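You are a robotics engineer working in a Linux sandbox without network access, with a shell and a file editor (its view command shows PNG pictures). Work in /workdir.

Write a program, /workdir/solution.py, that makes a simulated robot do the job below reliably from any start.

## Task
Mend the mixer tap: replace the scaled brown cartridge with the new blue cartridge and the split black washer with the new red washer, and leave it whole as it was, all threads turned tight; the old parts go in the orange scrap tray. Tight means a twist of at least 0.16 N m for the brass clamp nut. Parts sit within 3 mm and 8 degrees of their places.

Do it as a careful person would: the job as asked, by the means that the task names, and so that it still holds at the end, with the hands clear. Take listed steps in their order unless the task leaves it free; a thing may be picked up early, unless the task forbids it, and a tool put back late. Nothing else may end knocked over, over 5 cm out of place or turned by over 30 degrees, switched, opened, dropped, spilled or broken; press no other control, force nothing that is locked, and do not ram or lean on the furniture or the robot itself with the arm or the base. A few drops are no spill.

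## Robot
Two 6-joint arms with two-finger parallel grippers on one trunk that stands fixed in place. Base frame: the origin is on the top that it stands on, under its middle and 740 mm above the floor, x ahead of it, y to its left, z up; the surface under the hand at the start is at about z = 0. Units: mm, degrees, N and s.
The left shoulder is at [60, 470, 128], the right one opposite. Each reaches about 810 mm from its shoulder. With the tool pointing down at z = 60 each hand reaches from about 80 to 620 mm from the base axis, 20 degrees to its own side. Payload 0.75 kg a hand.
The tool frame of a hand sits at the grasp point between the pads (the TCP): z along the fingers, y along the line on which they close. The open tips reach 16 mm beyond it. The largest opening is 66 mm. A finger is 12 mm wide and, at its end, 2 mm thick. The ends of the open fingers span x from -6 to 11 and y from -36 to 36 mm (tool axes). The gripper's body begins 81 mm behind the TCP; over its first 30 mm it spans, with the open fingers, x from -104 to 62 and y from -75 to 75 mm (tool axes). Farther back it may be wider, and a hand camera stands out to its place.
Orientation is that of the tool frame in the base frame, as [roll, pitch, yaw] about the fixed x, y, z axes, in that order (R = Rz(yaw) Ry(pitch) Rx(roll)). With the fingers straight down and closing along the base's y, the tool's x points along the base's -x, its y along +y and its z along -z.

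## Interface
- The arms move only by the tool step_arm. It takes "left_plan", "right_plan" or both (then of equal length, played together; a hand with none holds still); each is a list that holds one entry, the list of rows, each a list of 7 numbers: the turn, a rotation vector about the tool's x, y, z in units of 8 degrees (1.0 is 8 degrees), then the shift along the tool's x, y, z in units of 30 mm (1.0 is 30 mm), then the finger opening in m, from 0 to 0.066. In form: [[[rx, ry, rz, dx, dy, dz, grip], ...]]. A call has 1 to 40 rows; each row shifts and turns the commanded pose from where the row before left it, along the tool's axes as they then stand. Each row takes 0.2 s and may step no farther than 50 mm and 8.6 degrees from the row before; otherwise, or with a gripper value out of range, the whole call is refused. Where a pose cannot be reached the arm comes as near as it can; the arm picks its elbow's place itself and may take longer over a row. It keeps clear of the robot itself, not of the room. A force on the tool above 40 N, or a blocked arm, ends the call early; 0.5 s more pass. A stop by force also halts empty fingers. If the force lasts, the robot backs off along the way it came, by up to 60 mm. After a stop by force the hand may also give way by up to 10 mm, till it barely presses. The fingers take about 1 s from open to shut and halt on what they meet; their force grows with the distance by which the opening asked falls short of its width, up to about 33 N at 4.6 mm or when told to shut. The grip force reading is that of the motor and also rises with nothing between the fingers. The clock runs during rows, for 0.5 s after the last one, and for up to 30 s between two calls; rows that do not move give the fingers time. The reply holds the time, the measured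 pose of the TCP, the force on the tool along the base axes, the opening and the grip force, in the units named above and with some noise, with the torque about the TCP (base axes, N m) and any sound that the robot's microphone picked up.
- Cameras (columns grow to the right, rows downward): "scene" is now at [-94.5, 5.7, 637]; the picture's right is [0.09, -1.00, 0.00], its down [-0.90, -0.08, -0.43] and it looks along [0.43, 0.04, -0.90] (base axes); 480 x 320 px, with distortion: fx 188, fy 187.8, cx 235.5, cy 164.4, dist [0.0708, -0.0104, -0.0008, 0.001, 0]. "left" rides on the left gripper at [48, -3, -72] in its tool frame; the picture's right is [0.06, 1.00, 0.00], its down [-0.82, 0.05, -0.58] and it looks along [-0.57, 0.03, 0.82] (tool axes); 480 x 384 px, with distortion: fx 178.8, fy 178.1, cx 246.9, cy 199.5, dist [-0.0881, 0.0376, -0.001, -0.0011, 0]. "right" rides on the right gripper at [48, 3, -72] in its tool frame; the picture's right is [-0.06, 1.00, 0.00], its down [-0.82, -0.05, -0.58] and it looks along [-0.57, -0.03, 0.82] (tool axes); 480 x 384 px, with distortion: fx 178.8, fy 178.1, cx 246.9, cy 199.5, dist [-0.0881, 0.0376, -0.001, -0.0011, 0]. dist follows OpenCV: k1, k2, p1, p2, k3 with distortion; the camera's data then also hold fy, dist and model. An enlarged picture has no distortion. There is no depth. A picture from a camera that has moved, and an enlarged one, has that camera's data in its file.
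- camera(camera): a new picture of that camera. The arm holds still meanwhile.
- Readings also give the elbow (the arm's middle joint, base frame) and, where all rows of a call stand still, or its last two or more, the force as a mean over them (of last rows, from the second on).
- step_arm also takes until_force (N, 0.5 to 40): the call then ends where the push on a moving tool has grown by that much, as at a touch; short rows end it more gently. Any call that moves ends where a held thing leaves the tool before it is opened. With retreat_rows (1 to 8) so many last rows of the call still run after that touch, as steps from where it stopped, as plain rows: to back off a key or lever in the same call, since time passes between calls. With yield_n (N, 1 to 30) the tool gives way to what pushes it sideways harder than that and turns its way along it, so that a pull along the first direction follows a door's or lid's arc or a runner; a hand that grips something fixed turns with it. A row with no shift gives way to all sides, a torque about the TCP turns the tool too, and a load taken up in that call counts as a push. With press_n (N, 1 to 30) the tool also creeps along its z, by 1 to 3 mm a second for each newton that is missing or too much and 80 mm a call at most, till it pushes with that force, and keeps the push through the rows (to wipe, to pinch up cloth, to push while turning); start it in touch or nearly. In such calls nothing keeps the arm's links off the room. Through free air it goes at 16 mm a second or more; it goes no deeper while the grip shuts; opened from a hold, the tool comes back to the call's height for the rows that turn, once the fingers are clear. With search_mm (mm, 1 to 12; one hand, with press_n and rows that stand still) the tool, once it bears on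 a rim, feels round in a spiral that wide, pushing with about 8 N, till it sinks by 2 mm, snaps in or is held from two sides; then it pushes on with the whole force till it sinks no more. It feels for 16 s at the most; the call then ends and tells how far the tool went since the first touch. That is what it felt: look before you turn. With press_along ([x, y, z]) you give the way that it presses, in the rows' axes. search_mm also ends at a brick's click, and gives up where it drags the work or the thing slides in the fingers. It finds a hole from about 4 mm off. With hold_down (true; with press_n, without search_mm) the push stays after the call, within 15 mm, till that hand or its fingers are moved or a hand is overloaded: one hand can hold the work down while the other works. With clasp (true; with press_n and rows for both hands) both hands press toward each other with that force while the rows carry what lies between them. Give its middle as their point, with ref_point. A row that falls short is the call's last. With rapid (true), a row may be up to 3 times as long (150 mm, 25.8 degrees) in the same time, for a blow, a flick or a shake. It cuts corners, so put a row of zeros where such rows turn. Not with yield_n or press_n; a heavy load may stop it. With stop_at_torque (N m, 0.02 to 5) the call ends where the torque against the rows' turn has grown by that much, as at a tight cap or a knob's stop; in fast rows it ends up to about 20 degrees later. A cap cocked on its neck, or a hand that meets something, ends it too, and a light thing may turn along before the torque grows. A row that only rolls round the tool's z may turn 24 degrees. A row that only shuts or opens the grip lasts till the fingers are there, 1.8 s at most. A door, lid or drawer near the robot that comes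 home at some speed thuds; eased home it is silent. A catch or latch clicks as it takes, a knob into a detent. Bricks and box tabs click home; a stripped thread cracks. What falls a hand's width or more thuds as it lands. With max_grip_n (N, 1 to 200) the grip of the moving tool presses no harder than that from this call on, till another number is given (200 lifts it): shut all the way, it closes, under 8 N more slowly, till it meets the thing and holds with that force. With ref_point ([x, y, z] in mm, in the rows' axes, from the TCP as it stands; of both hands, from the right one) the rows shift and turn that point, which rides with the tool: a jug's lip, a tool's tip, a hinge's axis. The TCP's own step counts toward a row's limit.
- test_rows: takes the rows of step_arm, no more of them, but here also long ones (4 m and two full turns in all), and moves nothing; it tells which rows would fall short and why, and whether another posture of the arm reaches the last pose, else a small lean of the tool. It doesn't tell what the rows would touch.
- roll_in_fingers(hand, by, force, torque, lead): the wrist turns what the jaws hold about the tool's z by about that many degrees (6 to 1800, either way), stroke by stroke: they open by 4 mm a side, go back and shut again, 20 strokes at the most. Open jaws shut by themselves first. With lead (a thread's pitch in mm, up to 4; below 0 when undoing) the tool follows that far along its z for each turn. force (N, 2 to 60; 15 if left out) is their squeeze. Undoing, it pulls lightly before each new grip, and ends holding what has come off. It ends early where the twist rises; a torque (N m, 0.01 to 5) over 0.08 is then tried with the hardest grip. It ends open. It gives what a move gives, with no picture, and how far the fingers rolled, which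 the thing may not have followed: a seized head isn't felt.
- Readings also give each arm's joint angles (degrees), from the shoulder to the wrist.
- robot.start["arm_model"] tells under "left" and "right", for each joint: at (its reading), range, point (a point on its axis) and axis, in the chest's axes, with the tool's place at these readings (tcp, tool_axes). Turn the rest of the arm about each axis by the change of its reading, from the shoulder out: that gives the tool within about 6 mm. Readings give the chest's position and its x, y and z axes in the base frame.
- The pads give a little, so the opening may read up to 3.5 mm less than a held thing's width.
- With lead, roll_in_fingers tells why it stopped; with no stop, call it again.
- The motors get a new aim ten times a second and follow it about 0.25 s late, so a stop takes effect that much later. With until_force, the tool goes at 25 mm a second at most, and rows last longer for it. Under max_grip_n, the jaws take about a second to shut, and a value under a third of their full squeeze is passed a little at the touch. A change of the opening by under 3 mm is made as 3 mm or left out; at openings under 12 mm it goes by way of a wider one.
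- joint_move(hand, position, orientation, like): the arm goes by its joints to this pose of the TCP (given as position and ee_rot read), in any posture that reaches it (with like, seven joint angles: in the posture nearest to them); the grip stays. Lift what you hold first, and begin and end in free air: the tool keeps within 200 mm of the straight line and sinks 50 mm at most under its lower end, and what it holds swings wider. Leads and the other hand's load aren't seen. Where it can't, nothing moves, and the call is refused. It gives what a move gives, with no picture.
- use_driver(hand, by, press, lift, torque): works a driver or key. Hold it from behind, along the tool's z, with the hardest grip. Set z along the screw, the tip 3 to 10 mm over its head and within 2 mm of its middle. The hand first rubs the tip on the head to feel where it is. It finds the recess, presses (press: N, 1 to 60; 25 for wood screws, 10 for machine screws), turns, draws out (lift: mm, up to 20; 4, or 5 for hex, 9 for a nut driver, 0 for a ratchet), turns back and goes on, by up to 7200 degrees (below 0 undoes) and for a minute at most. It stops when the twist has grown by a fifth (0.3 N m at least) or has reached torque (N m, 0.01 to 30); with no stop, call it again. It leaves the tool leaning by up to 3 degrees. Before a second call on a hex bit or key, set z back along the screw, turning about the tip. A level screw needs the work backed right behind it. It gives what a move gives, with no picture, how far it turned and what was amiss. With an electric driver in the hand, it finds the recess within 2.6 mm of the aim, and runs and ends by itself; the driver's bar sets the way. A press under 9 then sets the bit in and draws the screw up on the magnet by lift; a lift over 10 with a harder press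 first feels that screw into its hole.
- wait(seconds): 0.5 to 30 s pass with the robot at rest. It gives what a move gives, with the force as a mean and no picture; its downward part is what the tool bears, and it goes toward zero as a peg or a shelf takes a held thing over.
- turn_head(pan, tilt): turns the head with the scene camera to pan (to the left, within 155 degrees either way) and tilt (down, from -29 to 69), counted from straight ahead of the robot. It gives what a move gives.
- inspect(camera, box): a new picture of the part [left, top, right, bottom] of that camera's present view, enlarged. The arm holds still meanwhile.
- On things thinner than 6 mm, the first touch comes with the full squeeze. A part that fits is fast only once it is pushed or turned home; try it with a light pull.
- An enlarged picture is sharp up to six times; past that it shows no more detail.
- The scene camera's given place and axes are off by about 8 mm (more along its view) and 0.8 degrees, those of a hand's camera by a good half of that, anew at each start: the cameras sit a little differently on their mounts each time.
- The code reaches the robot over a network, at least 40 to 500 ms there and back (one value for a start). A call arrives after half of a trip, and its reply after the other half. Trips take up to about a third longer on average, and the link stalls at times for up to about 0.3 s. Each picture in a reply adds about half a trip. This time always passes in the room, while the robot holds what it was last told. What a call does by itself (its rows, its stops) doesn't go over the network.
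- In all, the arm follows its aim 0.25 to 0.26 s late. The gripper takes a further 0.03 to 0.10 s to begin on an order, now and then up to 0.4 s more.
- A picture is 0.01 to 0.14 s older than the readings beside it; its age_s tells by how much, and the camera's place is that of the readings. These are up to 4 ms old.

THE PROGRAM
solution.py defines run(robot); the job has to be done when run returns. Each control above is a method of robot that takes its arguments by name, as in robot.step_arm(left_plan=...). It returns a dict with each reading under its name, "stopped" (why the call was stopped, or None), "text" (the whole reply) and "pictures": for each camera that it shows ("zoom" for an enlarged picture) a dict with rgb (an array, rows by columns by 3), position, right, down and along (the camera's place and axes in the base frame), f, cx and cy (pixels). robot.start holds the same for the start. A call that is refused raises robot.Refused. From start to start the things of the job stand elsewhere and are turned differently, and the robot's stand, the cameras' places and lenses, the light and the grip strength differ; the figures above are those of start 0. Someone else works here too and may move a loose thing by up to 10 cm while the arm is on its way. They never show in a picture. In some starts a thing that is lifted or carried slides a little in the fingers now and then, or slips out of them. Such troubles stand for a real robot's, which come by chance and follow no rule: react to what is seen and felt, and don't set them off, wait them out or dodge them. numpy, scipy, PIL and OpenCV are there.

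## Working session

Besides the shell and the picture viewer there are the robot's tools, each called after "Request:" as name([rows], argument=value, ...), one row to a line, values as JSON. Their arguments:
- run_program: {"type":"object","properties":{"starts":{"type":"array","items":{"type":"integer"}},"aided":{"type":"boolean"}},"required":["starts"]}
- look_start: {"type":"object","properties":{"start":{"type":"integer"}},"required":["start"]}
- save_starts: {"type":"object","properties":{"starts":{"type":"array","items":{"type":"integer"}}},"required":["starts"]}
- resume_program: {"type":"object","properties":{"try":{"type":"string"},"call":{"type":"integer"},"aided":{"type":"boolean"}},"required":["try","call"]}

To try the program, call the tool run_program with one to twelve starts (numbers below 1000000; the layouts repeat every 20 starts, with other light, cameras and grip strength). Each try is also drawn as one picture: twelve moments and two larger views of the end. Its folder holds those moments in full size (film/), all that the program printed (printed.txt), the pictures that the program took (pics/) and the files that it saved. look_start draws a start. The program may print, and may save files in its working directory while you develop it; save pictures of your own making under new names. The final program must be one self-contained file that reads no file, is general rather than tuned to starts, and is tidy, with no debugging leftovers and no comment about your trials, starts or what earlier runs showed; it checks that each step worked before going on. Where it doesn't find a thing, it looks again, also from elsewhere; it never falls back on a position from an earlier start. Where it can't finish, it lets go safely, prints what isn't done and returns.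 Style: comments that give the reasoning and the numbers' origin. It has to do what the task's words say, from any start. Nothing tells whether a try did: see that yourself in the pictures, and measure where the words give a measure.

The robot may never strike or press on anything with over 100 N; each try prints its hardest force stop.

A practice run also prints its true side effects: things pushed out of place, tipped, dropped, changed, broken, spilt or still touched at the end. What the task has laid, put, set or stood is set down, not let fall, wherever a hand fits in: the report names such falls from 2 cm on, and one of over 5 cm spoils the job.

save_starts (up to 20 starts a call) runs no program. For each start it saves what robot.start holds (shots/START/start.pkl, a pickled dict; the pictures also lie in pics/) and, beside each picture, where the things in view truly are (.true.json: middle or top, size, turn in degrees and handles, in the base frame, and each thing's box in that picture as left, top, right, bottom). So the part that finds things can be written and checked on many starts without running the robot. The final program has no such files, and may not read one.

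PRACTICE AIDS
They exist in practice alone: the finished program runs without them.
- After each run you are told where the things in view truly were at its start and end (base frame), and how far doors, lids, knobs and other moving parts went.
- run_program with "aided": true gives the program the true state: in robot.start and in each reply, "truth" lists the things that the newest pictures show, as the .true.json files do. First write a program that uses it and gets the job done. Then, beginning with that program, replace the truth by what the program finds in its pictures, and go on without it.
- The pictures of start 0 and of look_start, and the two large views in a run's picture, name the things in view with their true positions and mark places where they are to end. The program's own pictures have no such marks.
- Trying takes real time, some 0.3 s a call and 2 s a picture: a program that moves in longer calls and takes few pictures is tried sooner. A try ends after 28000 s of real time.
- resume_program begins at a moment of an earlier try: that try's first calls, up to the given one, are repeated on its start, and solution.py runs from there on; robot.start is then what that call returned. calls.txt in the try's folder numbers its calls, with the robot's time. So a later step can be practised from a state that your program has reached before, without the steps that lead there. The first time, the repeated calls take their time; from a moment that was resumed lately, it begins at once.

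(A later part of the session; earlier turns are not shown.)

```bash
cd /workdir; cat s2_view.py s3_parts.py
```

```text
# ---------------------------------------------------------------------------------------------
# Seeing: outlines of known shapes are fitted to the edges in a picture
# ---------------------------------------------------------------------------------------------

def camera_axes(picture):
    axes = np.array([picture["right"], picture["down"], picture["along"]], float).T
    return Rotation.from_matrix(axes).as_matrix()


def frame(lens, R, p, points):
    """The box of a camera's view that holds the points, in that view's proportions."""
    height, width = lens["rgb"].shape[:2]
    if points is None:
        return [0, 0, width, height]
    local = (np.asarray(points, float) - p) @ R
    flat = local[:, :2] / np.maximum(local[:, 2:], 10.0)
    r2 = np.minimum((flat ** 2).sum(1, keepdims=True), 2.0)
    flat = flat * (1 + lens["dist"][0] * r2 + lens["dist"][1] * r2 ** 2)
    size = np.array([width, height], float)
    pixels = np.clip(flat * lens["f"] + [lens["cx"], lens["cy"]], 0, size)
    part = size * np.clip((np.ptp(pixels, axis=0) / size).max(), 1 / 6, 1)   # sharp up to 6 times
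    corner = np.clip((pixels.min(0) + pixels.max(0) - part) / 2, 0, size - part)
    return [int(value) for value in np.r_[corner, corner + part]]


def block(centre, half, low, high):
    return np.array([[centre[0] + x, centre[1] + y, z]
                     for x in (-half, half) for y in (-half, half) for z in (low, high)])


# Weights of red, green and blue that make a colour stand out from grey.
TINTS = {"red": (1.0, -1.0, 0.0), "blue": (-1.0, 0.0, 1.0), "brass": (0.5, 0.5, -1.0),
         "orange": (1.0, 0.0, -1.0)}


class View:
    """An enlarged picture (these have no distortion) with its camera's axes R and place p."""

    def __init__(self, picture, R, p, arm=None):
        self.rgb = picture["rgb"].astype(np.float32)
        self.f, self.centre = picture["f"], np.array([picture["cx"], picture["cy"]])
        self.R, self.p = R, p
        self.size = np.array(self.rgb.shape[1::-1])
        self.hand = None if arm is None else (arm.p, arm.R, arm.opening, arm.q)
        self.layers = {}

    def project(self, points):
        local = (points - self.p) @ self.R
        return self.centre + self.f * local[..., :2] / np.maximum(local[..., 2:], 1.0)

    def rays(self, pixels):
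        flat = (np.atleast_2d(pixels) - self.centre) / self.f
        return np.c_[flat, np.ones(len(flat))] @ self.R.T

    def on_level(self, pixels, z):
        rays = self.rays(pixels)
        return self.p + rays * ((z - self.p[2]) / rays[:, 2:])

    def scale(self, point):
        """Pixels per mm at a point."""
        return self.f / max((point - self.p) @ self.R[:, 2], 10.0)

    def layer(self, tint, blur=1.0):
        """How much of a tint each pixel has, whatever the light; grey is 0.

        "light", "dark" and "any" (an edge of either sense) go by the logarithm of the brightness,
        and "rough" by how much that varies nearby, which sets chrome off from the table.
        """
        if (tint, blur) not in self.layers:
            rgb = cv2.GaussianBlur(self.rgb, (0, 0), 0.8)
            if tint in TINTS:
                # Most of any picture is grey table or steel, which gives the colour of the light.
                cast = np.median((rgb / (rgb.mean(2, keepdims=True) + 1)).reshape(-1, 3)[::7], 0)
                cast = np.clip(cast, 0.8, 1.2)
                rgb = np.minimum(rgb / cast, 255 / cast.max())     # a white glint stays white
                value = rgb @ np.float32(TINTS[tint]) / (rgb.mean(2) * 2 + 25)
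            else:
                value = np.log(rgb.mean(2) + 15) * (-0.6 if tint == "dark" else 0.6)
            if tint == "rough":
                value = cv2.GaussianBlur(value, (0, 0), 1.0)
                value = cv2.morphologyEx(value, cv2.MORPH_GRADIENT, np.ones((5, 5)))
                value = cv2.morphologyEx(value, cv2.MORPH_CLOSE, np.ones((15, 15)))
            self.layers[tint, blur] = cv2.GaussianBlur(value.astype(np.float32), (0, 0), blur)
        return self.layers[tint, blur]

    def sample(self, layer, pixels):
        return map_coordinates(layer, [pixels[..., 1], pixels[..., 0]], order=1, mode="nearest")

    def shows(self, points):
        """Which points lie in the picture and not behind a finger."""
        pixels = self.project(points)
        seen = ((pixels > 3) & (pixels < self.size - 4)).all(1)
        if self.hand is not None:
            p, R, opening, _ = self.hand
            along = np.linspace(0, 1, 60)[:, None, None]
            x, y, z = np.moveaxis((points + along * (self.p - points) - p) @ R, -1, 0)
            back, out = TIP + 2 - z, np.abs(y) - opening / 2
            # A finger is a wedge that widens backwards from its tip.
            seen &= ~((back > 0) & (np.abs(x - PAD_X) < 7 + 0.4 * back)
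                      & (out > 0.8) & (out < 5 + 0.6 * back)).any(0)
        return seen

    def blobs(self, tint, level, least):
        """(middle, area, pixels) of each patch of a tint that has at least so many pixels."""
        layer = self.layer(tint, 0.5)
        count, labels, stats, middles = cv2.connectedComponentsWithStats(
            (layer > np.median(layer) + level).astype(np.uint8))
        return [(middles[k], stats[k, 4], np.argwhere(labels == k)[:, ::-1])
                for k in range(1, count) if stats[k, 4] >= least]


def oval(radius, stretch=(1, 1), middle=(0, 0)):
    """Corners of a circle, about 1 mm apart; a radius below 0 runs the other way, for a bore."""
    turns = np.linspace(0, 2 * np.pi, max(48, int(6 * abs(radius))), False) * np.sign(radius)
    return np.c_[np.cos(turns), np.sin(turns), 0 * turns] * [*stretch, 1] * abs(radius) + [*middle, 0]


def oblong(half_x, half_y, count):
    corners = np.array([[1, -1, 0], [1, 1, 0], [-1, 1, 0], [-1, -1, 0]]) * [half_x, half_y, 0]
    return np.concatenate([np.linspace(a, b, count, False)
                           for a, b in zip(corners, np.roll(corners, -1, 0))])


class Shape:
    """The edges of a thing in its own frame: origin under its axis, x to its front, z up.

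    walls: (ring, low, high, tint, crease). The rims and flanks that bound the tint are used, and
        where crease names a tint also the fold between the top and the wall that is in view.
    lines: (from, to, outward, tint).
    solids: (bore radius, radius, low, high), whatever may hide an edge.
    """

    def __init__(self, walls=(), lines=(), solids=(), spacing=1.2):
        self.walls, self.lines, self.solids, self.spacing = walls, lines, solids, spacing

    def outline(self, eye):
        """Points, tangents, outward directions and tints of the edges that are seen from eye."""
        found = []

        def add(points, tangents, outward, tint):
            found.append((points, np.broadcast_to(tangents, points.shape),
                          np.broadcast_to(outward, points.shape), np.full(len(points), tint, "U6")))

        def line(a, b, outward, tint):
            a, b = np.array(a, float), np.array(b, float)
            count = max(3, int(np.linalg.norm(b - a) / self.spacing))
            add(a + ((np.arange(count) + 0.5) / count)[:, None] * (b - a), b - a, outward, tint)

        for ring, low, high, tint, crease in self.walls:
            along = np.roll(ring, -1, 0) - ring
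            rim, out = ring + along / 2, np.cross(along, UP)
            facing = ((eye - rim) * out).sum(1) > 0
            for z, face in ((high, 1), (low, -1))[:1 + (high > low)]:
                end_on = (eye[2] - z) * face > 0
                bounds, folds = facing != end_on, facing & end_on
                outward = out / np.linalg.norm(out, axis=1)[:, None] + UP * face
                add(rim[bounds] + UP * z, along[bounds], outward[bounds], tint)
                if crease:
                    add(rim[folds] + UP * z, along[folds], out[folds], crease)
            if high > low:
                for k in np.flatnonzero(facing != np.roll(facing, 1)):
                    line(ring[k] + UP * low, ring[k] + UP * high, out[k] + out[k - 1], tint)
        for a, b, outward, tint in self.lines:
            line(a, b, np.array(outward, float), tint)
        points, tangents, outward, tints = (np.concatenate(part) for part in zip(*found))
        sight = (eye - points) / np.linalg.norm(eye - points, axis=1)[:, None]
        path = points + np.arange(1.0, 130.0, 1.0)[:, None, None] * sight
        across, height = np.hypot(path[..., 0], path[..., 1]), path[..., 2]
        seen = np.ones(len(points), bool)
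        for bore, radius, low, high in self.solids:
            seen &= ~((across >= bore + 0.3 * (bore > 0)) & (across < radius - 0.3)
                      & (height > low + 0.3) & (height < high - 0.3)).any(0)
        return points[seen], tangents[seen], outward[seen], tints[seen]


class Pose:
    """Where a thing is. match is the share of its outline that was found there."""

    def __init__(self, p, R=None, match=0.0):
        self.p, self.R, self.match = np.array(p, float), np.eye(3) if R is None else R, match

    def __call__(self, points):
        return self.p + np.asarray(points, float) @ self.R.T

    def __matmul__(self, inner):
        return Pose(self(inner.p), self.R @ inner.R, inner.match)

    def sees(self, other):
        """The other pose in this one's frame."""
        return Pose((other.p - self.p) @ self.R, self.R.T @ other.R, other.match)

    def raised(self, z):
        return Pose(self.p + UP * z, self.R, self.match)

    def swung(self, vector, point):
        """Turned by a rotation vector about a point."""
        return Pose(point + turn(vector) @ (self.p - point), turn(vector) @ self.R)

    def plumb(self, z):
        """The upright pose whose axis meets this one's at the height z."""
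        return Pose(self([0, 0, z]) - UP * z, spin(self.yaw), self.match)

    @property
    def yaw(self):
        return heading(self.R)

    @property
    def tilt(self):
        return np.degrees(np.arccos(np.clip(self.R[2, 2], -1, 1)))


def visible_edges(view, shape, pose):
    """A shape's edge points (in its own frame), with pixels, outward normals and tints."""
    points, tangents, outward, tints = shape.outline((view.p - pose.p) @ pose.R)
    pixels = view.project(pose(points))
    along = view.project(pose(points + 0.01 * tangents)) - pixels
    normals = along[:, ::-1] * [1, -1] / (np.linalg.norm(along, axis=1)[:, None] + 1e-12)
    normals *= np.sign(((view.project(pose(points + 0.01 * outward)) - pixels) * normals).sum(1))[:, None]
    seen = view.shows(pose(points))
    return points[seen], pixels[seen], normals[seen], tints[seen]


def contrast(view, pixels, normals, tints, blur, gap):
    """How much the tint falls outwards across each edge point; pixels is (..., points, 2)."""
    result = np.zeros(pixels.shape[:-1], np.float32)
    for tint in set(tints):
        own, layer = tints == tint, view.layer(tint, blur)
        here, step = pixels[..., own, :], normals[own] * gap
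        fall = view.sample(layer, here - step) - view.sample(layer, here + step)
        result[..., own] = np.abs(fall) if tint == "any" else fall
    return result


def variants(pose, yaws=(0,), heights=(0,)):
    """The pose turned about its own axis, and shifted along it."""
    return [Pose(pose([0, 0, z]), pose.R @ spin(yaw)) for yaw in yaws for z in heights]


def search(view, shape, guesses, reach, doubts=0.0):
    """The pose within reach of a guess, sideways, at which the outline stands out best."""
    scale = view.scale(guesses[0].p)
    step = max(1.2 / scale, reach * np.clip(len(guesses) / 400, 1 / 22, 1 / 4))   # bounds the work
    grid = np.arange(-int(reach / step), int(reach / step) + 1) * step
    shifts = np.array([[x, y, 0] for x in grid for y in grid if np.hypot(x, y) <= reach])
    blur = round(max(1.0, 0.6 * step * scale), 1)
    best = Pose(guesses[0].p, guesses[0].R, -1.0)
    for guess, doubt in zip(guesses, np.broadcast_to(doubts, len(guesses))):
        points, _, normals, tints = visible_edges(view, shape, guess)
        if len(points) < 10:
            continue
        some = slice(None, None, len(points) // 130 + 1)
        pixels = view.project(guess(points[some]) + shifts[:, None])
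        fall = contrast(view, pixels, normals[some], tints[some], blur, blur)
        score = (np.sign(fall) * np.sqrt(np.minimum(np.abs(fall) / 0.12, 1))).mean(1)
        if score.max() - doubt > best.match:
            best = Pose(guess.p + shifts[score.argmax()], guess.R, score.max() - doubt)
    return best


def fit(view, shape, pose, shift, tilt, yaw=0.01, about=None, start=None, reaches=(2.5, 1.2, 0.6, 0.5)):
    """Draws the outline from start (or pose) onto the nearest edges, looking less far each round.

    shift, tilt and yaw say how far pose is expected to be off, in the frame `about`. A seventh
    unknown is by how many pixels the blur of the picture makes a tinted thing look larger.
    """
    spread = np.r_[np.broadcast_to(shift, 3), np.broadcast_to(tilt, 2), yaw, 0.7]
    middle = pose(shape.outline((view.p - pose.p) @ pose.R)[0].mean(0))
    about, scale = about or Pose(middle), view.scale(middle)

    def moved(change):
        swung = pose.swung(about.R @ (change * spread)[3:6], about.p)
        return Pose(swung.p + about.R @ (change * spread)[:3], swung.R)

    change, match = np.zeros(7), 0.0
    if start is not None:
        change[3:6] = angles(start.R @ pose.R.T) @ about.R / spread[3:6]
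        change[:3] = (start.p - moved(change).p) @ about.R / spread[:3]
    for reach in reaches:
        points, pixels, normals, tints = visible_edges(view, shape, moved(change))
        span = max(reach * scale, 2.0)
        steps = np.arange(-span - 0.5, span + 0.75, 0.5)
        fall = contrast(view, pixels + steps[:, None, None] * normals, normals, tints, 0.6, 1.2)
        peak = np.clip((fall * (1 - 0.4 * (steps[:, None] / span) ** 2)).argmax(0), 1, len(steps) - 2)
        before, top, after = (fall[peak + k, np.arange(len(points))] for k in (-1, 0, 1))
        offset = steps[peak] + np.clip(0.25 * (before - after)
                                       / np.minimum(before - 2 * top + after, -1e-6), -1, 1)
        clear = (top > 0.02) & (np.abs(offset) < span)
        if clear.sum() < 10:
            return Pose(pose.p, pose.R)
        edge, weight = (pixels + offset[:, None] * normals)[clear], np.minimum(top[clear] / 0.08, 1)
        soft, bloat = max(0.7, span / 4), spread[6] * (tints[clear] != "any")

        def misfit(trial):
            return ((view.project(moved(trial)(points[clear])) - edge) * normals[clear]).sum(1) + trial[6] * bloat

        def cost(trial):
            off = misfit(trial)
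            return np.r_[np.sign(off) * soft * np.sqrt(weight * np.log1p((off / soft) ** 2)), 2 * trial]

        change = least_squares(cost, change, method="lm", xtol=1e-4, ftol=1e-4).x
        match = (np.abs(misfit(change)) < max(1.0, 0.3 * scale)).sum() / len(points)
    result = moved(change)
    result.match = match
    return result

# ---------------------------------------------------------------------------------------------
# The things of the job
# ---------------------------------------------------------------------------------------------

def finger_shape():
    """The open fingertips as the hand camera sees them, in the tool frame."""
    lines = []
    for side in (-1, 1):
        y = side * WIDE / 2
        lines += [((7.3, y, TIP), (-0.5, y, TIP), (0, -side, 0), "dark"),
                  ((-2.2, y + side * 0.2, 14), (-14.6, y + side * 3.6, -20), (-1, -side, 0), "dark"),
                  ((8.7, y + side * 2.9, 14), (12.7, y + side * 11.5, -6), (1, 0, 0), "dark")]
    return Shape(lines=lines, spacing=0.7)


def washer_shape(tint, opening=WIDE):
    """A ring that the fingers squash grows a quarter as much the other way."""
    squash = max(0.0, 1 - (opening + 0.4) / 32)
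    walls = [(oval(radius, (1 + squash / 4, 1 - squash)), 0.7, 7.1, tint, None) for radius in (16, -10.1)]
    return Shape(walls, solids=[(10.1 * (1 + squash / 4), 16 * (1 - squash), 0.7, 7.1)])


def cartridge_shape(body, bare=0.0):
    """A cartridge with a body of this tint that is covered up to the height bare."""
    walls = [(oblong(3.8, 3.8, 8), 66.4, 81.6, "brass", "brass"),
             (oval(9.45), 50.3 if bare < 50 else 65.4, 65.4, "any", None)]
    if bare < 50:
        walls.append((oval(14.75), bare, 50, body, None))
    return Shape(walls, solids=[(0, 14.75, 0, 50), (0, 9.45, 50, 65.6), (0, 4.1, 65, 82)])


def cap_shape(radius, bore, height, tint, crease):
    """The nut or the shroud: open below, with a hole for the cartridge's neck above."""
    return Shape([(oval(radius), 0, height - 0.55, tint, crease), (oval(bore), 0, 0.1, "any", None),
                  (oval(10.2), height, height, "any", "any")], solids=[(0, radius, 0, height - 0.55)])


FINGERS = finger_shape()
# The chrome handle has no sure edges but those of its two dots; blue is to the left of its front.
DOT_X, DOT_Y = 7.4, 4.0
HANDLE = Shape([(oval(2.42, middle=(DOT_X, DOT_Y)), 21, 21, "blue", "blue"),
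                (oval(2.42, middle=(DOT_X, -DOT_Y)), 21, 21, "red", "red")])
STEM = Shape([(oblong(3.8, 3.8, 8), 81.6, 81.6, "brass", "brass")])
# The pale arrow over the cartridge's rib and the root of that rib, which stand out from the blue.
MARK = Shape(lines=[((15, 2.6 * y, 44.5), (15, 0, 32.5), (0, -y, 0), "blue") for y in (-1, 1)]
             + [((15, -y, z), (15, y, z), (0, 0, -1), "blue") for y, z in ((2.4, 44.8), (2.8, 31))],
             solids=[(0, 15, 0, 50)], spacing=0.7)
# The threaded neck of the tap, in the tap's frame.
NECK = Shape([(oval(18.1), 97.5, 97.5, "brass", None)], solids=[])
TRAY = Shape([(oblong(75, 55, 40), 24, 24, "orange", None)])
# The leaflet stands as a tent; its frame lies at the middle of its front foot.
LEAFLET = Shape(lines=[((0, -210, 0), (0, 210, 0), (1, 0, 0), "light")]
                + [((0, 210 * y, 0), (-55, 210 * y, 150), (0, y, 0), "light") for y in (-1, 1)], spacing=5)


class Part:
    """A loose thing: its size, the height of its foot in the tap and how it is gripped.

    tips is how far above its foot the fingertips take it, and twists by how much the camera's side
    of the hand may be turned from its front (None if it is round). cue is what gives it away from
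    afar: a tint, how much of it, at what height, and the least and largest area in mm2. It counts
    as seen where the share `enough` of its outline is found.
    """

    def __init__(self, name, shape, radius, height, seat, tips, cue, squeeze=FIRM, twists=None,
                 enough=0.4, lever=0):
        self.name, self.shape, self.radius, self.height, self.seat = name, shape, radius, height, seat
        self.tips, self.cue, self.squeeze, self.twists, self.enough = tips, cue, squeeze, twists, enough
        # The pads give by up to 3.5 mm, and rubber by a quarter of its width.
        self.least_width = 2 * radius - 6 if squeeze == FIRM else 1.2 * radius
        self.middle = UP * min(height / 2, 40)
        self.cloud = np.concatenate([pillar(radius, height)] + [slab(radius, lever, 12, height)] * (lever > 0))
        self.pose = None                      # where it is on the table or in the tray
        self.held = None                      # its pose in the tool frame
        self.seated = None                    # its pose in the whole tap
        self.on_tap = False
        self.sure = True                      # False when it may have moved or fallen over

    def postures(self, p):
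        """Guesses at how it rests at p after a fall: upright, on its side or on its head."""
        groups = [[Pose(p)]]
        if self.height > 30:
            sides = [spin(yaw) @ turn([0, 90, 0]) for yaw in range(0, 360, 10)]
            groups.append([Pose(p + UP * self.radius - R @ self.middle, R) for R in sides])
        if 30 < self.height < 50:
            groups.append([Pose(p + UP * self.height, turn([180, 0, 0]))])
        return groups


def pillar(radius, height):
    ring = oval(radius)[::6]
    return np.concatenate([ring + UP * z for z in np.linspace(0, height, int(height / 10) + 2)])


def slab(start, end, half, height):
    """Points on the top of a box, and half way up its sides."""
    x, y = (np.linspace(a, b, int((b - a) / 10) + 2) for a, b in ((start, end), (-half, half)))
    return np.array([[a, b, z] for a in x for b in y for z in (height / 2, height)])


def dot_pairs(view, z):
    """Pixels of each blue dot that has a red one beside it, if they lie on the level z."""
    area = (2.4 * view.scale(view.on_level(view.size / 2, z)[0])) ** 2
    blue, red = ([middle for middle, size, _ in view.blobs(tint, level, 0.4 * area) if size < 9 * area]
                 for tint, level in (("blue", 0.08), ("red", 0.12)))
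    return [np.array([a, b]) for a in blue for b in red
            if 6 < np.linalg.norm(np.diff(view.on_level([a, b], z), axis=0)) < 10.5]


def squared_up(view, pose):
    """A cartridge's pose, turned by up to 45 degrees to agree with the square top of its stem."""
    stem = search(view, STEM, variants(pose, range(-42, 45, 6)), 2.0)
    return Pose(pose.p, fit(view, STEM, stem, 1, 0.01, 5, pose, reaches=(0.8, 0.5, 0.5)).R, pose.match)


def under_dots(blue, red, depth):
    """The pose of a handle, or of the tap, whose origin is that far under these dots."""
    R = spin(np.degrees(np.arctan2(red[0] - blue[0], blue[1] - red[1])))
    return Pose((blue + red) / 2 - R @ [DOT_X, 0, depth], R)
```

```bash
cd /workdir; cat s4_room.py; sed -n 1,230p s5_bench.py
```

```text
# ---------------------------------------------------------------------------------------------
# Room for the hand
# ---------------------------------------------------------------------------------------------

class Room:
    """What stands on the table, as points on its surfaces."""

    def __init__(self, things):
        self.things = things
        # The scene camera's post is a round foot, a block, and a pole that leans back from there.
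        pole = pillar(18, 330) @ [[1, 0, 0], [0, 1, 0], [-0.42, 0, 1]] + UP * 100
        self.fixed = {"post": np.concatenate([pillar(49, 52), pillar(46, 72), pillar(32, 102), pole])}

    def add_tap(self, pose):
        """Its base plate, spout, body and stem."""
        self.fixed["tap"] = pose(np.concatenate([slab(-55, 55, 75, 3), slab(25, 107, 13, 64),
                                                 pillar(26, 131), pillar(6, 148)]))

    def add_leaflet(self, pose):
        self.fixed["leaflet"] = pose([[x, y, 265 - 2.75 * abs(x + 96)] for x in np.arange(0, -193, -6)
                                      for y in np.arange(-215, 216, 14)])

    def points(self, without=()):
        return np.concatenate([cloud for name, cloud in self.fixed.items() if name not in without]
                              + [thing.pose(thing.cloud) for thing in self.things
                                 if thing.pose is not None and thing not in without])

    @staticmethod
    def gap(points, p, R, opening):
        """Distance from the points and the table to the hand.

        The hand is a row of boxes (x from, x to, half of y, z from, z to): four slices of the
        fingers, their rail, the camera, the block that faces it, and the wrist.
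        """
        boxes = np.array([(-1.8 - 0.36 * b, 8.2 + 0.2 * b, opening / 2 + 2 + 0.43 * b, TIP - b, TIP - a)
                          for a, b in ((0, 10), (10, 25), (25, 45), (45, 70))]
                         + [(-30, 28, opening / 2 + 30, -80, -54), (-34, 34, 78, -112, -77), (30, 63, 12, -95, -67),
                            (-106, -30, 26, -140, -84), (-45, 45, 45, -240, -100)])
        low, high = boxes[:, [0, 2, 3]] * [1, -1, 1], boxes[:, [1, 2, 4]]
        local = ((points[np.hypot(*(points - p)[:, :2].T) < 260] - p) @ R)[:, None]
        gaps = np.linalg.norm(np.maximum(np.maximum(low - local, local - high), 0), axis=2)
        return gaps.min(initial=p[2] + np.minimum(low * R[2], high * R[2])[4:].sum(1).min())

    def best(self, arm, options, opening, without=()):
        """Of the hand poses (p, R, cost), the one in reach with most room for its cost, or None."""
        points, best, top = self.points(without), None, -np.inf
        for p, R, cost in sorted(options, key=lambda option: option[2]):
            if 25 - cost <= top:              # more than 25 mm of room is no better
                break
            gap = self.gap(points, p, R, opening)
            if gap > 2 and min(gap, 25) - cost > top and arm.reaches(p, R):
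                best, top = (p, R), min(gap, 25) - cost
        return best

    def spot(self, part, arms, tap, keep_free=None):
        """A free place on the table for a part, which all these arms reach, or None.

        Each mm of room, up to 65, is worth 15 mm more of way from the tap.
        """
        points, near, front = self.points([part]), tap.p, tap.R
        if "leaflet" in self.fixed:           # its place is known least well
            points = np.r_[points, self.fixed["leaflet"] + front[:, 0] * 50]
        if keep_free is not None:
            points = np.r_[points, keep_free(pillar(25, 10))]
        places = np.array([[x, y, 0.0] for x in range(60, 470, 10) for y in range(-380, 381, 10)])
        for arm in arms:
            span = np.hypot(*(places - arm.shoulder)[:, :2].T)
            places = places[(span > 230) & (span < 570)]
        rim = (part.cloud[part.cloud[:, 2] == part.height] @ front.T)[:, :2]
        gaps = cKDTree(points[:, :2]).query(places[:, None, :2] + rim, distance_upper_bound=70)[0].min(1)
        # The hand's body reaches 62 mm towards the post, so places near that count as narrow.
        gaps = np.minimum(np.minimum(gaps, 65), np.hypot(places[:, 0], places[:, 1]) - 100)
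        if not (gaps > 22).any():
            return None
        return Pose(places[(gaps - np.linalg.norm(places - near, axis=1) / 15 - 99 * (gaps <= 22)).argmax()], front)


# ---------------------------------------------------------------------------------------------
# Finding, picking and placing
# ---------------------------------------------------------------------------------------------

ALL_ROUND = range(-180, 180, 15)


class Bench:
    """The two arms, the cameras and all that is known of the things on the table."""

    def __init__(self, robot):
        self.robot = robot
        self.arms = [Arm(robot, "right"), Arm(robot, "left")]
        self.handle = Part("handle", HANDLE, 22, 21, 135, 3, ("blue", 0.08, 21, 8, 50),
                           twists=(0, -25, 25, 180), enough=0.8, lever=83)
        self.shroud = Part("shroud", cap_shape(25.5, 23.5, 44.5, "any", None), 25.5, 44.5, 86, 12,
                           ("rough", 0.12, 25, 900, 6000))
        self.nut = Part("nut", cap_shape(22.05, 18.3, 39, "brass", "brass"), 22, 39, 88.5, 9,
                        ("brass", 0.2, 25, 700, 3500))
        self.old_washer = Part("old washer", washer_shape("dark"), 16, 8, 116, 3, ("dark", 0.3, 6, 250, 1100), 8)
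        self.old_cartridge = Part("old cartridge", cartridge_shape("any"), 15, 82, 66, 36,
                                  ("brass", 0.12, 30, 400, 3500))
        self.washer = Part("new washer", washer_shape("red"), 16, 8, 116, 2, ("red", 0.25, 6, 200, 1100), 5)
        self.cartridge = Part("new cartridge", cartridge_shape("blue"), 15, 82, 66, 20, ("blue", 0.15, 30, 250, 2500),
                              twists=(0, -15, 15, -30, 30, -45, 45, 180, -150, 150))
        self.tray = Part("tray", TRAY, 0.1, 25, 0, 0, ("orange", 0.35, 24, 9000, 26000))
        self.tray.cloud = np.concatenate([oblong(75, 55, 14) + UP * z for z in (12, 25)])
        for part in (self.handle, self.shroud, self.nut, self.old_washer, self.old_cartridge):
            part.on_tap = True
        self.room = Room([self.handle, self.shroud, self.nut, self.old_washer, self.old_cartridge,
                          self.washer, self.cartridge, self.tray])
        self.busy = None                      # the arm that is out over the table
        self.tap = {}                         # the tap's pose as each arm reads it
        self.lens, self.aside = None, np.eye(3)

    # -- moving about --

    def travel(self, arm, p, R, within=2.0):
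        """Up, across at the cruising height, and down to p; the other arm gets out of the way."""
        if self.busy not in (None, arm):
            self.rest(self.busy)
        self.busy = arm
        if np.hypot(*(p - arm.p)[:2]) > 20 or np.abs(angles(R @ arm.R.T)).max() > 20:
            z = max(CRUISE, min(p[2], arm.p[2]))
            if arm.p[2] < z - 8:
                arm.move(at_height(arm.p, z))
            arm.move(at_height(p, max(z, p[2])), R)
        if arm.p[2] > p[2] + 40:              # a long move may end 8 mm off
            arm.settle(at_height(p, arm.p[2]), R, 4)
            arm.move(p + UP * 10, R)
        arm.settle(p, R, within)

    def rest(self, arm):
        """To the arm's own side, where it is clear of the work and of the scene camera's view."""
        self.travel(arm, np.array([190.0, np.sign(arm.shoulder[1]) * 340, 250]), upright(0), 6)
        self.busy = None

    # -- looking --

    def scene(self, points):
        R, p = self.aside @ camera_axes(self.lens), np.array(self.lens["position"], float)
        picture = self.robot.inspect(camera="scene", box=frame(self.lens, R, p, points))["pictures"]["zoom"]
        return View(picture, R, p)

    def sight(self, arm, shape, guess, margin):
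        """An enlarged picture of a shape that is no farther than margin from the guess."""
        edges = guess(shape.outline((arm.pose(arm.eye_p) - guess.p) @ guess.R)[0])
        return arm.look(np.concatenate([edges + step for step in block((0, 0), margin + 3, -3, 3)]))

    def measure(self, arm, shape, guess, reach, shift, tilt=0.4, yaw=0.01, heights=(0,)):
        self.view = self.sight(arm, shape, guess, reach)
        found = search(self.view, shape, variants(guess, heights=heights), reach)
        return fit(self.view, shape, found, shift, tilt, yaw)

    def check_camera(self, arm):
        """The fingers show how the camera really sits on the hand."""
        arm.fingers(WIDE)
        view = arm.look(arm.pose([[x, y, z] for x in (-8, 8) for y in (-44, 44) for z in (-10, 22)]))
        view.hand = None
        pose = fit(view, FINGERS, search(view, FINGERS, variants(arm.pose, heights=range(-9, 10, 3)), 11), 4, 0.45, 0.45)
        if pose.match < 0.8:
            raise Trouble("the %s camera does not show its fingers" % arm.side)
        arm.eye_R, arm.eye_p = pose.R.T @ view.R, (view.p - pose.p) @ pose.R

    def check_wrist(self, arm, tap):
        """Sights the dots on the tap from several places, which gives its pose and the wrist's skew."""
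        dots, sights = tap([DOT_X, 0, 156]), []
        home = at_height(arm.shoulder - dots, 0)
        near = max(0.0, np.linalg.norm(home) - 525)          # the reach at the cruising height
        home /= np.linalg.norm(home)
        for back, aside, z in ((40, 0, 270), (5, 40, 205), (5, -40, 205), (0, 0, 190), (60, 0, 205), (20, 0, 240)):
            if len(sights) == 4:
                break
            p = at_height(dots + home * (near + back) + np.cross(UP, home) * aside, z)
            # The camera looks between the fingers, so it has to be on the side away from the dots.
            away = p - dots + home * 15
            self.travel(arm, p, upright(np.degrees(np.arctan2(-away[1], -away[0]))), 4)
            view = arm.look(block(dots, 22 if sights else 45, 146, 166))
            pairs = dot_pairs(view, 156)
            if len(pairs) == 1:
                sights.append((arm.p, arm.q, np.c_[(pairs[0] - view.centre) / view.f, [1, 1]]))
                dots = view.on_level(pairs[0], 156).mean(0)

        def misses(x):
            result = [x[:3] * 0.03]           # a skew of 3 degrees weighs as a miss of 0.1 mm
            for p, q, rays in sights:
                R = arm.chain(q + np.r_[0, 0, 0, x[:3]])[1]
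                local = ((x[3:6] + np.outer([1, -1], [x[6], x[7], 0]) - p) @ R - arm.eye_p) @ arm.eye_R
                result.append((local - rays * local[:, 2:])[:, :2].ravel())
            return np.concatenate(result)

        solved = least_squares(misses, np.r_[0, 0, 0, dots, tap.R[:2, 1] * DOT_Y])
        if len(sights) < 4 or solved.fun.std() > 0.8:
            raise Trouble("the %s camera cannot sight the tap" % arm.side)
        arm.skew[3:], dots, half = solved.x[:3], solved.x[3:6], at_height(solved.x[6:], 0)
        arm.note_pose(arm.p, arm.read_R, arm.q)
        self.tap[arm] = under_dots(dots + half, dots - half, 156)
        return solved.fun.std()

    def tiles(self, z):
        """Enlarged scene pictures that cover the table in reach, its middle first."""
        for x, y in ((260, 0), (260, -260), (260, 260), (60, -130), (60, 130), (460, -130), (460, 130)):
            yield self.scene([[x + a, y + b, z] for a in (-125, 125) for b in (-160, 160)])

    def survey(self):
        for arm in self.arms:
            self.rest(arm)
        self.robot.turn_head(pan=0, tilt=60)
        self.lens = self.robot.camera(camera="scene")["pictures"]["scene"]
        for view in self.tiles(156):
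            pairs = dot_pairs(view, 156)
            if pairs:                         # the leaflet shows such dots too, but stands farther off
                dots = min((view.on_level(pair, 156) for pair in pairs), key=lambda pair: pair[0][0])
                break
        else:
            raise Trouble("the tap is not in sight")
        tap = under_dots(*dots, 156)
        self.room.add_tap(tap)
        # The right arm does the fitting, unless the tap is near the end of its reach only.
        right, left = (arm.overreach(tap([0, 0, 160])) for arm in self.arms)
        self.main, self.helper = self.arms[::-1] if right > max(left + 35, -10) else self.arms
        for arm in (self.helper, self.main):
            self.check_camera(arm)
            self.check_wrist(arm, tap)
        self.rest(self.main)
        tap = self.tap[self.main]
        self.room.add_tap(tap)
        # The scene camera sits a little askew; the dots, whose place is now known, show by how much.
        self.aside = Rotation.align_vectors([tap([DOT_X, 0, 156]) - view.p], [dots.mean(0) - view.p])[0].as_matrix() @ self.aside
        view = self.scene([[x, y, 0] for x in (20, 620) for y in (-420, 420)])
        pose = search(view, LEAFLET, variants(Pose(tap([-170, 0, 0]), tap.R), range(-32, 33, 4)), 260)
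        if pose.match > 0.5:
            self.room.add_leaflet(search(view, LEAFLET, variants(pose, range(-3, 4)), 25))
        for thing in (self.tray, self.washer, self.cartridge):
            thing.pose = next(iter(self.candidates(view, thing)), None)

    def in_tray(self, p, margin=0.0):
        tray = self.tray.pose
        return tray is not None and (np.abs((p - tray.p) @ tray.R)[:2] < np.add((75, 55), margin)).all()

    def candidates(self, view, part):
        """Where patches of the part's cue lie on the table: large ones first, those on known things last."""
        def covered(points, p):
            return np.linalg.norm(view.project(points) - view.project(p), axis=1).min() < 10 * view.scale(p)

        tint, level, z, least, most = part.cue
        found, known, leaflet = [], self.room.points([part]), self.room.fixed.get("leaflet")
        for middle, count, pixels in view.blobs(tint, level, 8):
            p = view.on_level(middle, z)[0]
            area = count / view.scale(p) ** 2
            if not (least < area < most and 0 < p[0] < 600 and abs(p[1]) < 520 and view.shows(p[None])[0]):
                continue
            if min(np.hypot(*(p - arm.shoulder)[:2]) for arm in self.arms) < 150:
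                continue
            if leaflet is not None and covered(leaflet, p):       # its drawings show all the parts
                continue
            if part is self.tray:
                centre, (a, b), yaw = cv2.minAreaRect(np.float32(view.on_level(pixels, z)[:, :2]))
                found.append(Pose(at_height(centre, 0), spin(yaw + 90 * (b > a)), area))
            else:
                found.append(Pose(at_height(p, 0), match=area - most * (covered(known, p) or self.in_tray(p, 10))))
        return sorted(found, key=lambda pose: -pose.match)

    def overlook(self, arm, pose, yaw=0.0, back=0.0):
        """Brings the hand over a place at the cruising height, turned as near to yaw as is safe."""
        options = []
        for twist in ALL_ROUND:
            R = upright(yaw + twist)
            p = at_height(pose.p + R[:, 0] * back, CRUISE)
            options.append((p, arm.in_reach(p, R), abs(twist) / 6))
        self.travel(arm, *(self.room.best(arm, options, arm.grip) or min(options, key=lambda o: o[2])[:2]), 5)

    def confirm(self, arm, part, guess):
        """The part's pose if the hand camera finds it near the guess, else None."""
        self.overlook(arm, guess, wrap(guess.yaw + 180) if part is self.handle else 0.0)
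        guesses, reach = [guess], 22
        if part is self.handle:
            view = arm.look(block(guess.p, 45, 0, 25))
            guesses, reach = [under_dots(*view.on_level(pair, 21), 21) for pair in dot_pairs(view, 21)], 3
        elif not part.sure and part is not self.tray:
            view = arm.look(block(guess.p, 70, 0, part.height))
            groups = part.postures(at_height(guess.p, 0))
            guesses, reach = [search(view, part.shape, group, 36) for group in groups], 6
        best = None
        for pose in guesses:
            yaw = 8 if part in (self.handle, self.tray) or pose.tilt > 45 else 0.01
            pose = self.measure(arm, part.shape, pose, reach, (5, 5, 4), yaw=yaw)
            if pose.tilt > 45:                # a lying part needs a second round to get its direction
                pose = fit(self.view, part.shape, pose, 3, 0.4, yaw)
            middle = pose(part.middle)
            mistaken = np.hypot(*(middle - self.tap[arm].p)[:2]) < 30 or any(
                np.linalg.norm(other.pose(other.middle) - middle) < other.radius + 8
                for other in self.room.things if other is not part and other.pose and other.sure and other.height > 30)
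            if pose.match > (best.match if best else part.enough) and not mistaken:
                best = pose
        if best is None or best.tilt > 45:
            return best
        best = best.plumb(part.height / 2)
        return self.front_of_cartridge(arm, squared_up(self.view, best)) if part is self.cartridge else best

    def front_of_cartridge(self, arm, pose):
        """The square stem leaves four ways for the rib to point; each view shows two at best."""
        first, unseen = pose.yaw % 90 - 45, {0, 1, 2, 3}
        for twist in (0, 180, 90, -90, 45, -135):
            self.overlook(arm, pose, wrap(first + twist), 45)
            pose = self.measure(arm, self.cartridge.shape, pose, 9, (3, 3, 2))
            if pose.match < self.cartridge.enough:
                return None
            pose = squared_up(self.view, pose.plumb(41))
            faces = variants(pose, range(0, 360, 90))
```

```bash
cd /workdir; sed -n 231,443p s5_bench.py
```

```text
            mark = search(self.view, MARK, faces, 1.0)
            if mark.match > 0.55:
                return Pose(pose.p, mark.R)
            sight = at_height(self.view.p - pose.p, 0)
            unseen -= {k for k in range(4) if faces[k].R[:, 0] @ sight > 0.6 * np.linalg.norm(sight)}
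        # The arm may not get round to the rib's side at all.
        return faces[unseen.pop()] if len(unseen) == 1 else None

    def looker(self, arm, pose):
        """This arm, unless it cannot get over the place and the other is nearer."""
        return arm if arm.overreach(pose.p) < 60 else min(self.arms, key=lambda one: one.overreach(pose.p))

    def leads(self, arm, part):
        """Places where a part may be: where it last was, round about there, then all over the table."""
        last = part.pose
        if last and np.hypot(*(last.p - self.tap[arm].p)[:2]) > 30:
            yield last
        part.sure = False
        for yaw in (0, 180) if last else ():
            looker = self.looker(arm, last)
            self.overlook(looker, last, yaw, 50)
            found = self.candidates(looker.look(block(last.p, 130, 0, 40)), part)
            yield from [pose for pose in found if pose.match > 0][:2]
        self.rest(self.busy or arm)
        found = sorted((pose for view in self.tiles(0) for pose in self.candidates(view, part)), key=lambda pose: -pose.match)
        apart = [pose for k, pose in enumerate(found) if all(np.linalg.norm(pose.p - other.p) > 25 for other in found[:k])]
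        yield from apart[:5]
        if part is not self.tray and self.tray.pose:              # no cue is sure against the orange
            yield from (Pose(self.tray.pose([x, 0, 0])) for x in (-35, 35))

    def locate(self, arm, part):
        """Finds a part where it was last seen or, if it has moved, wherever it is now.

        It gives the arm that has seen it: each arm reads places a few mm differently.
        """
        for guess in self.leads(arm, part):
            looker = self.looker(arm, guess)
            if not looker.holding and looker.grip < WIDE:
                looker.fingers(WIDE)
            pose = self.confirm(looker, part, guess)
            if pose:
                part.pose, part.sure = pose, pose.tilt < 45
                return looker
        raise Trouble("the %s is not in sight" % part.name)

    # -- handling --

    def grasp(self, arm, part, pose, tips, pitches, without=()):
        """The best hand pose to take a part with the fingertips that far above its foot, or None."""
        options = []
        for twist in part.twists or ALL_ROUND:
            yaw = twist + (pose.yaw + 180 if part.twists else 0)
            for pitch in pitches:
                R = upright(yaw) @ turn([0, pitch, 0])
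                tip = pose([0, 0, tips + 5 * abs(np.sin(np.radians(pitch)))])
                options.append((tip - R @ [PAD_X, 0, TIP], R, abs(pitch) * 0.8 + abs(twist) / (15 if part.twists else 45)))
        return self.room.best(arm, options, self.ajar(part), [part, *without])

    def table_grasp(self, arm, part):
        """The best hand pose to take a part off the table, or None.

        Over a fallen part the hand leans towards its top, so that leaning the other way gives it a
        quarter turn. The hand's block clears the table up to 41 degrees, and its camera up to 49.
        """
        pose, options = part.pose, []
        if pose.tilt < 45:
            return self.grasp(arm, part, pose, part.tips, range(-32, 33, 8))
        towards_top = np.degrees(np.arctan2(pose.R[1, 2], pose.R[0, 2]))
        for pitch in (41, -49):
            for yaw in ALL_ROUND if pose.tilt > 135 else [towards_top + 180 * (pitch < 0)]:
                R = upright(yaw) @ turn([0, pitch, 0])
                options.append((pose(part.middle) - R @ [PAD_X, 0, TIP - 5], R, abs(wrap(yaw)) / 45))
        return self.room.best(arm, options, self.ajar(part), [part])

    @staticmethod
    def ajar(part):
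        return min(WIDE, 2 * part.radius + 18)

    def grip(self, arm, part, pose):
        """Shuts the fingers on a part that stands at pose."""
        arm.fingers(0, part.squeeze)
        if not part.least_width < arm.opening < 2 * part.radius + 2.5:
            arm.fingers(self.ajar(part))
            raise Trouble("the fingers did not close on the " + part.name)
        part.held = arm.pose.sees(pose)
        part.held.p[1] = 0                    # the jaws have centred it
        arm.holding = part

    def let_go(self, arm):
        part, arm.holding = arm.holding, None
        arm.fingers(self.ajar(part))

    def in_hand(self, arm, standing=False):
        """Sees how the held part lies in the fingers, and gives its pose.

        While it still stands its tilt is known. Later it can slide, and swing about the fingertips.
        """
        part = arm.holding
        shape, yaw = part.shape, 2 if part.twists else 0.01
        if part is self.washer and arm.squeeze < FIRM:
            shape = washer_shape("red", arm.opening)
            part.held.R = Rotation.align_vectors([part.held.R[:, 2]], [-UP])[0].as_matrix() @ FINGERS_DOWN
        view = self.sight(arm, shape, arm.pose @ part.held, 5)
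        guess, tips = arm.pose @ part.held, arm.pose @ Pose([PAD_X, 0, TIP - 2])
        if standing:
            pose = fit(view, shape, guess, 2, 0.3, yaw, start=search(view, shape, variants(guess, heights=(-3, 0, 3)), 3))
        else:
            pose = fit(view, shape, guess, (0.7, 0.5, 2), (1.5, 5), yaw, tips)
            if pose.match < 0.85 * part.held.match:
                view = self.sight(arm, shape, guess, 8 + 0.4 * (part.height - part.tips))
                changes = np.array([(swing, slide) for swing in range(-33, 34, 3) for slide in (-3, 0, 3, 6, 9)])
                guesses = [guess.swung(arm.R[:, 1] * swing, tips.p).raised(-slide) for swing, slide in changes]
                start = search(view, shape, guesses, 2, np.abs(changes) @ [0.002, 0.005])
                other = fit(view, shape, guess, (0.7, 0.5, 2), (1.5, 5), yaw, tips, start)
                pose = other if other.match > pose.match + 0.05 else pose
        if pose.match < 0.75 * part.enough:
            raise Unclear("it is not clear how the %s lies in the fingers" % part.name)
        part.held = arm.pose.sees(pose)
        return pose

    def hand_for(self, arm, pose, keyed, without=()):
        """The best hand pose that brings the held part to pose."""
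        part, options = arm.holding, []
        for twist in (0,) if keyed else ALL_ROUND:
            R = spin(twist) @ pose.R @ part.held.R.T
            options.append((pose.p - R @ part.held.p, R, abs(heading(R @ FINGERS_DOWN)) / 45))
        hand = self.room.best(arm, options, self.ajar(part), [part, *without])
        if hand is None:
            raise Trouble("the hand cannot bring the %s to its place" % part.name)
        return hand

    def pick(self, arm, part):
        """Takes a part that this arm has just located off the table."""
        hand, fallen = self.table_grasp(arm, part), part.pose.tilt > 45
        if hand is None:
            raise Trouble("there is no room to take the " + part.name)
        p, R = hand
        self.travel(arm, p + UP * min(part.height - part.tips + 18, 50), R)
        pose = self.measure(arm, part.shape, part.pose, 9, 3, yaw=3 if part.twists or fallen else 0.01)
        if pose.match < part.enough:
            raise Trouble("the %s has gone from under the hand" % part.name)
        pose = pose if fallen else pose.plumb(0.7 * part.height)
        p, part.pose = p + pose(part.middle) - part.pose(part.middle), pose
        arm.fingers(self.ajar(part))
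        arm.settle(p + UP * 5, R, 1.5)
        arm.settle(p, R, 0.8)
        self.grip(arm, part, pose)
        part.pose = None
        self.in_hand(arm, True)
        arm.move(arm.p + UP * 30, pace=10)

    def put(self, arm, pose):
        """Sets the held part down on the surface at pose."""
        part = arm.holding
        for height in (CRUISE, 0):            # it may shift on the way, so look before each stretch
            try:
                self.in_hand(arm)
            except Unclear:                   # it still has to be set down, as it lay when last seen
                pass
            p, R = self.hand_for(arm, pose, part is self.handle)
            self.travel(arm, at_height(p, max(height, p[2] + 12)), R, 5 if height else 2)
        # Down in steps of 2 mm (8 N where the arm is stiffest), till the hand no longer follows.
        for height in range(6, -13, -2):
            before = arm.p[2]
            arm.move(p + UP * height, R, pace=4, push=0)
            if arm.force[2] > 12 or (before - arm.p[2] < 0.8 and arm.p[2] > p[2] + height + 1.5):
                break
        pose = arm.pose @ part.held
        arm.move(arm.p + UP * 0.7, R, pace=4)  # so that the opening fingers drag nothing along
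        part.on_tap, part.sure = False, pose.tilt < 45
        part.pose = Pose(pose.p, spin(pose.yaw)) if part.sure else pose
        self.let_go(arm)
        arm.move(arm.p + UP * (part.height - part.tips + 15), pace=15)

    def stand_by(self, arm, arms):
        """Puts the held part on a free place of the table that these arms reach."""
        part, tap = arm.holding, self.tap[arm]
        # Few places are in reach of both arms, so one of those is kept free for handing things over.
        relay = self.room.spot(self.cartridge, self.arms, tap) if len(set(arms)) == 1 else None
        spot = self.room.spot(part, arms, tap, relay) or self.room.spot(part, [arm], tap)
        if spot is None:
            raise Trouble("there is no free place for the " + part.name)
        x, _, z = part.held.R[:, 2]
        if z > 0:                             # it stood on its head, so it gets as far as its side
            R = FINGERS_DOWN @ turn([0, np.degrees(np.arctan(z / x)), 0]) @ part.held.R
            spot = Pose(spot.p + UP * part.radius - R @ part.middle, R)
        self.put(arm, spot)

    def taker(self, arm, part):
        """This arm if it can take the part with the fingers straight down, else the one that leans least."""
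        def lean(one):
            hand = part.pose and self.table_grasp(one, part)
            return round(Pose(hand[0], hand[1] @ FINGERS_DOWN).tilt) if hand else 90

        other = self.arms[arm is self.arms[0]]
        return arm if lean(arm) < 10 or lean(arm) <= lean(other) else other

    def fetch(self, arm, part):
        """Takes a part off the table with the fingers straight down.

        One that has fallen over, is hemmed in or lies too far off is first put on a free place.
        """
        for _ in range(4):
            looker = self.locate(self.taker(arm, part), part)
            taker = self.taker(arm, part)
            if taker is not looker:
                taker = self.locate(taker, part)
            self.pick(taker, part)
            if taker is arm and part.held.R[2, 2] < -np.cos(np.radians(12)):
                return
            self.stand_by(taker, [taker, arm])
        raise Trouble("the %s cannot be taken straight" % part.name)
```

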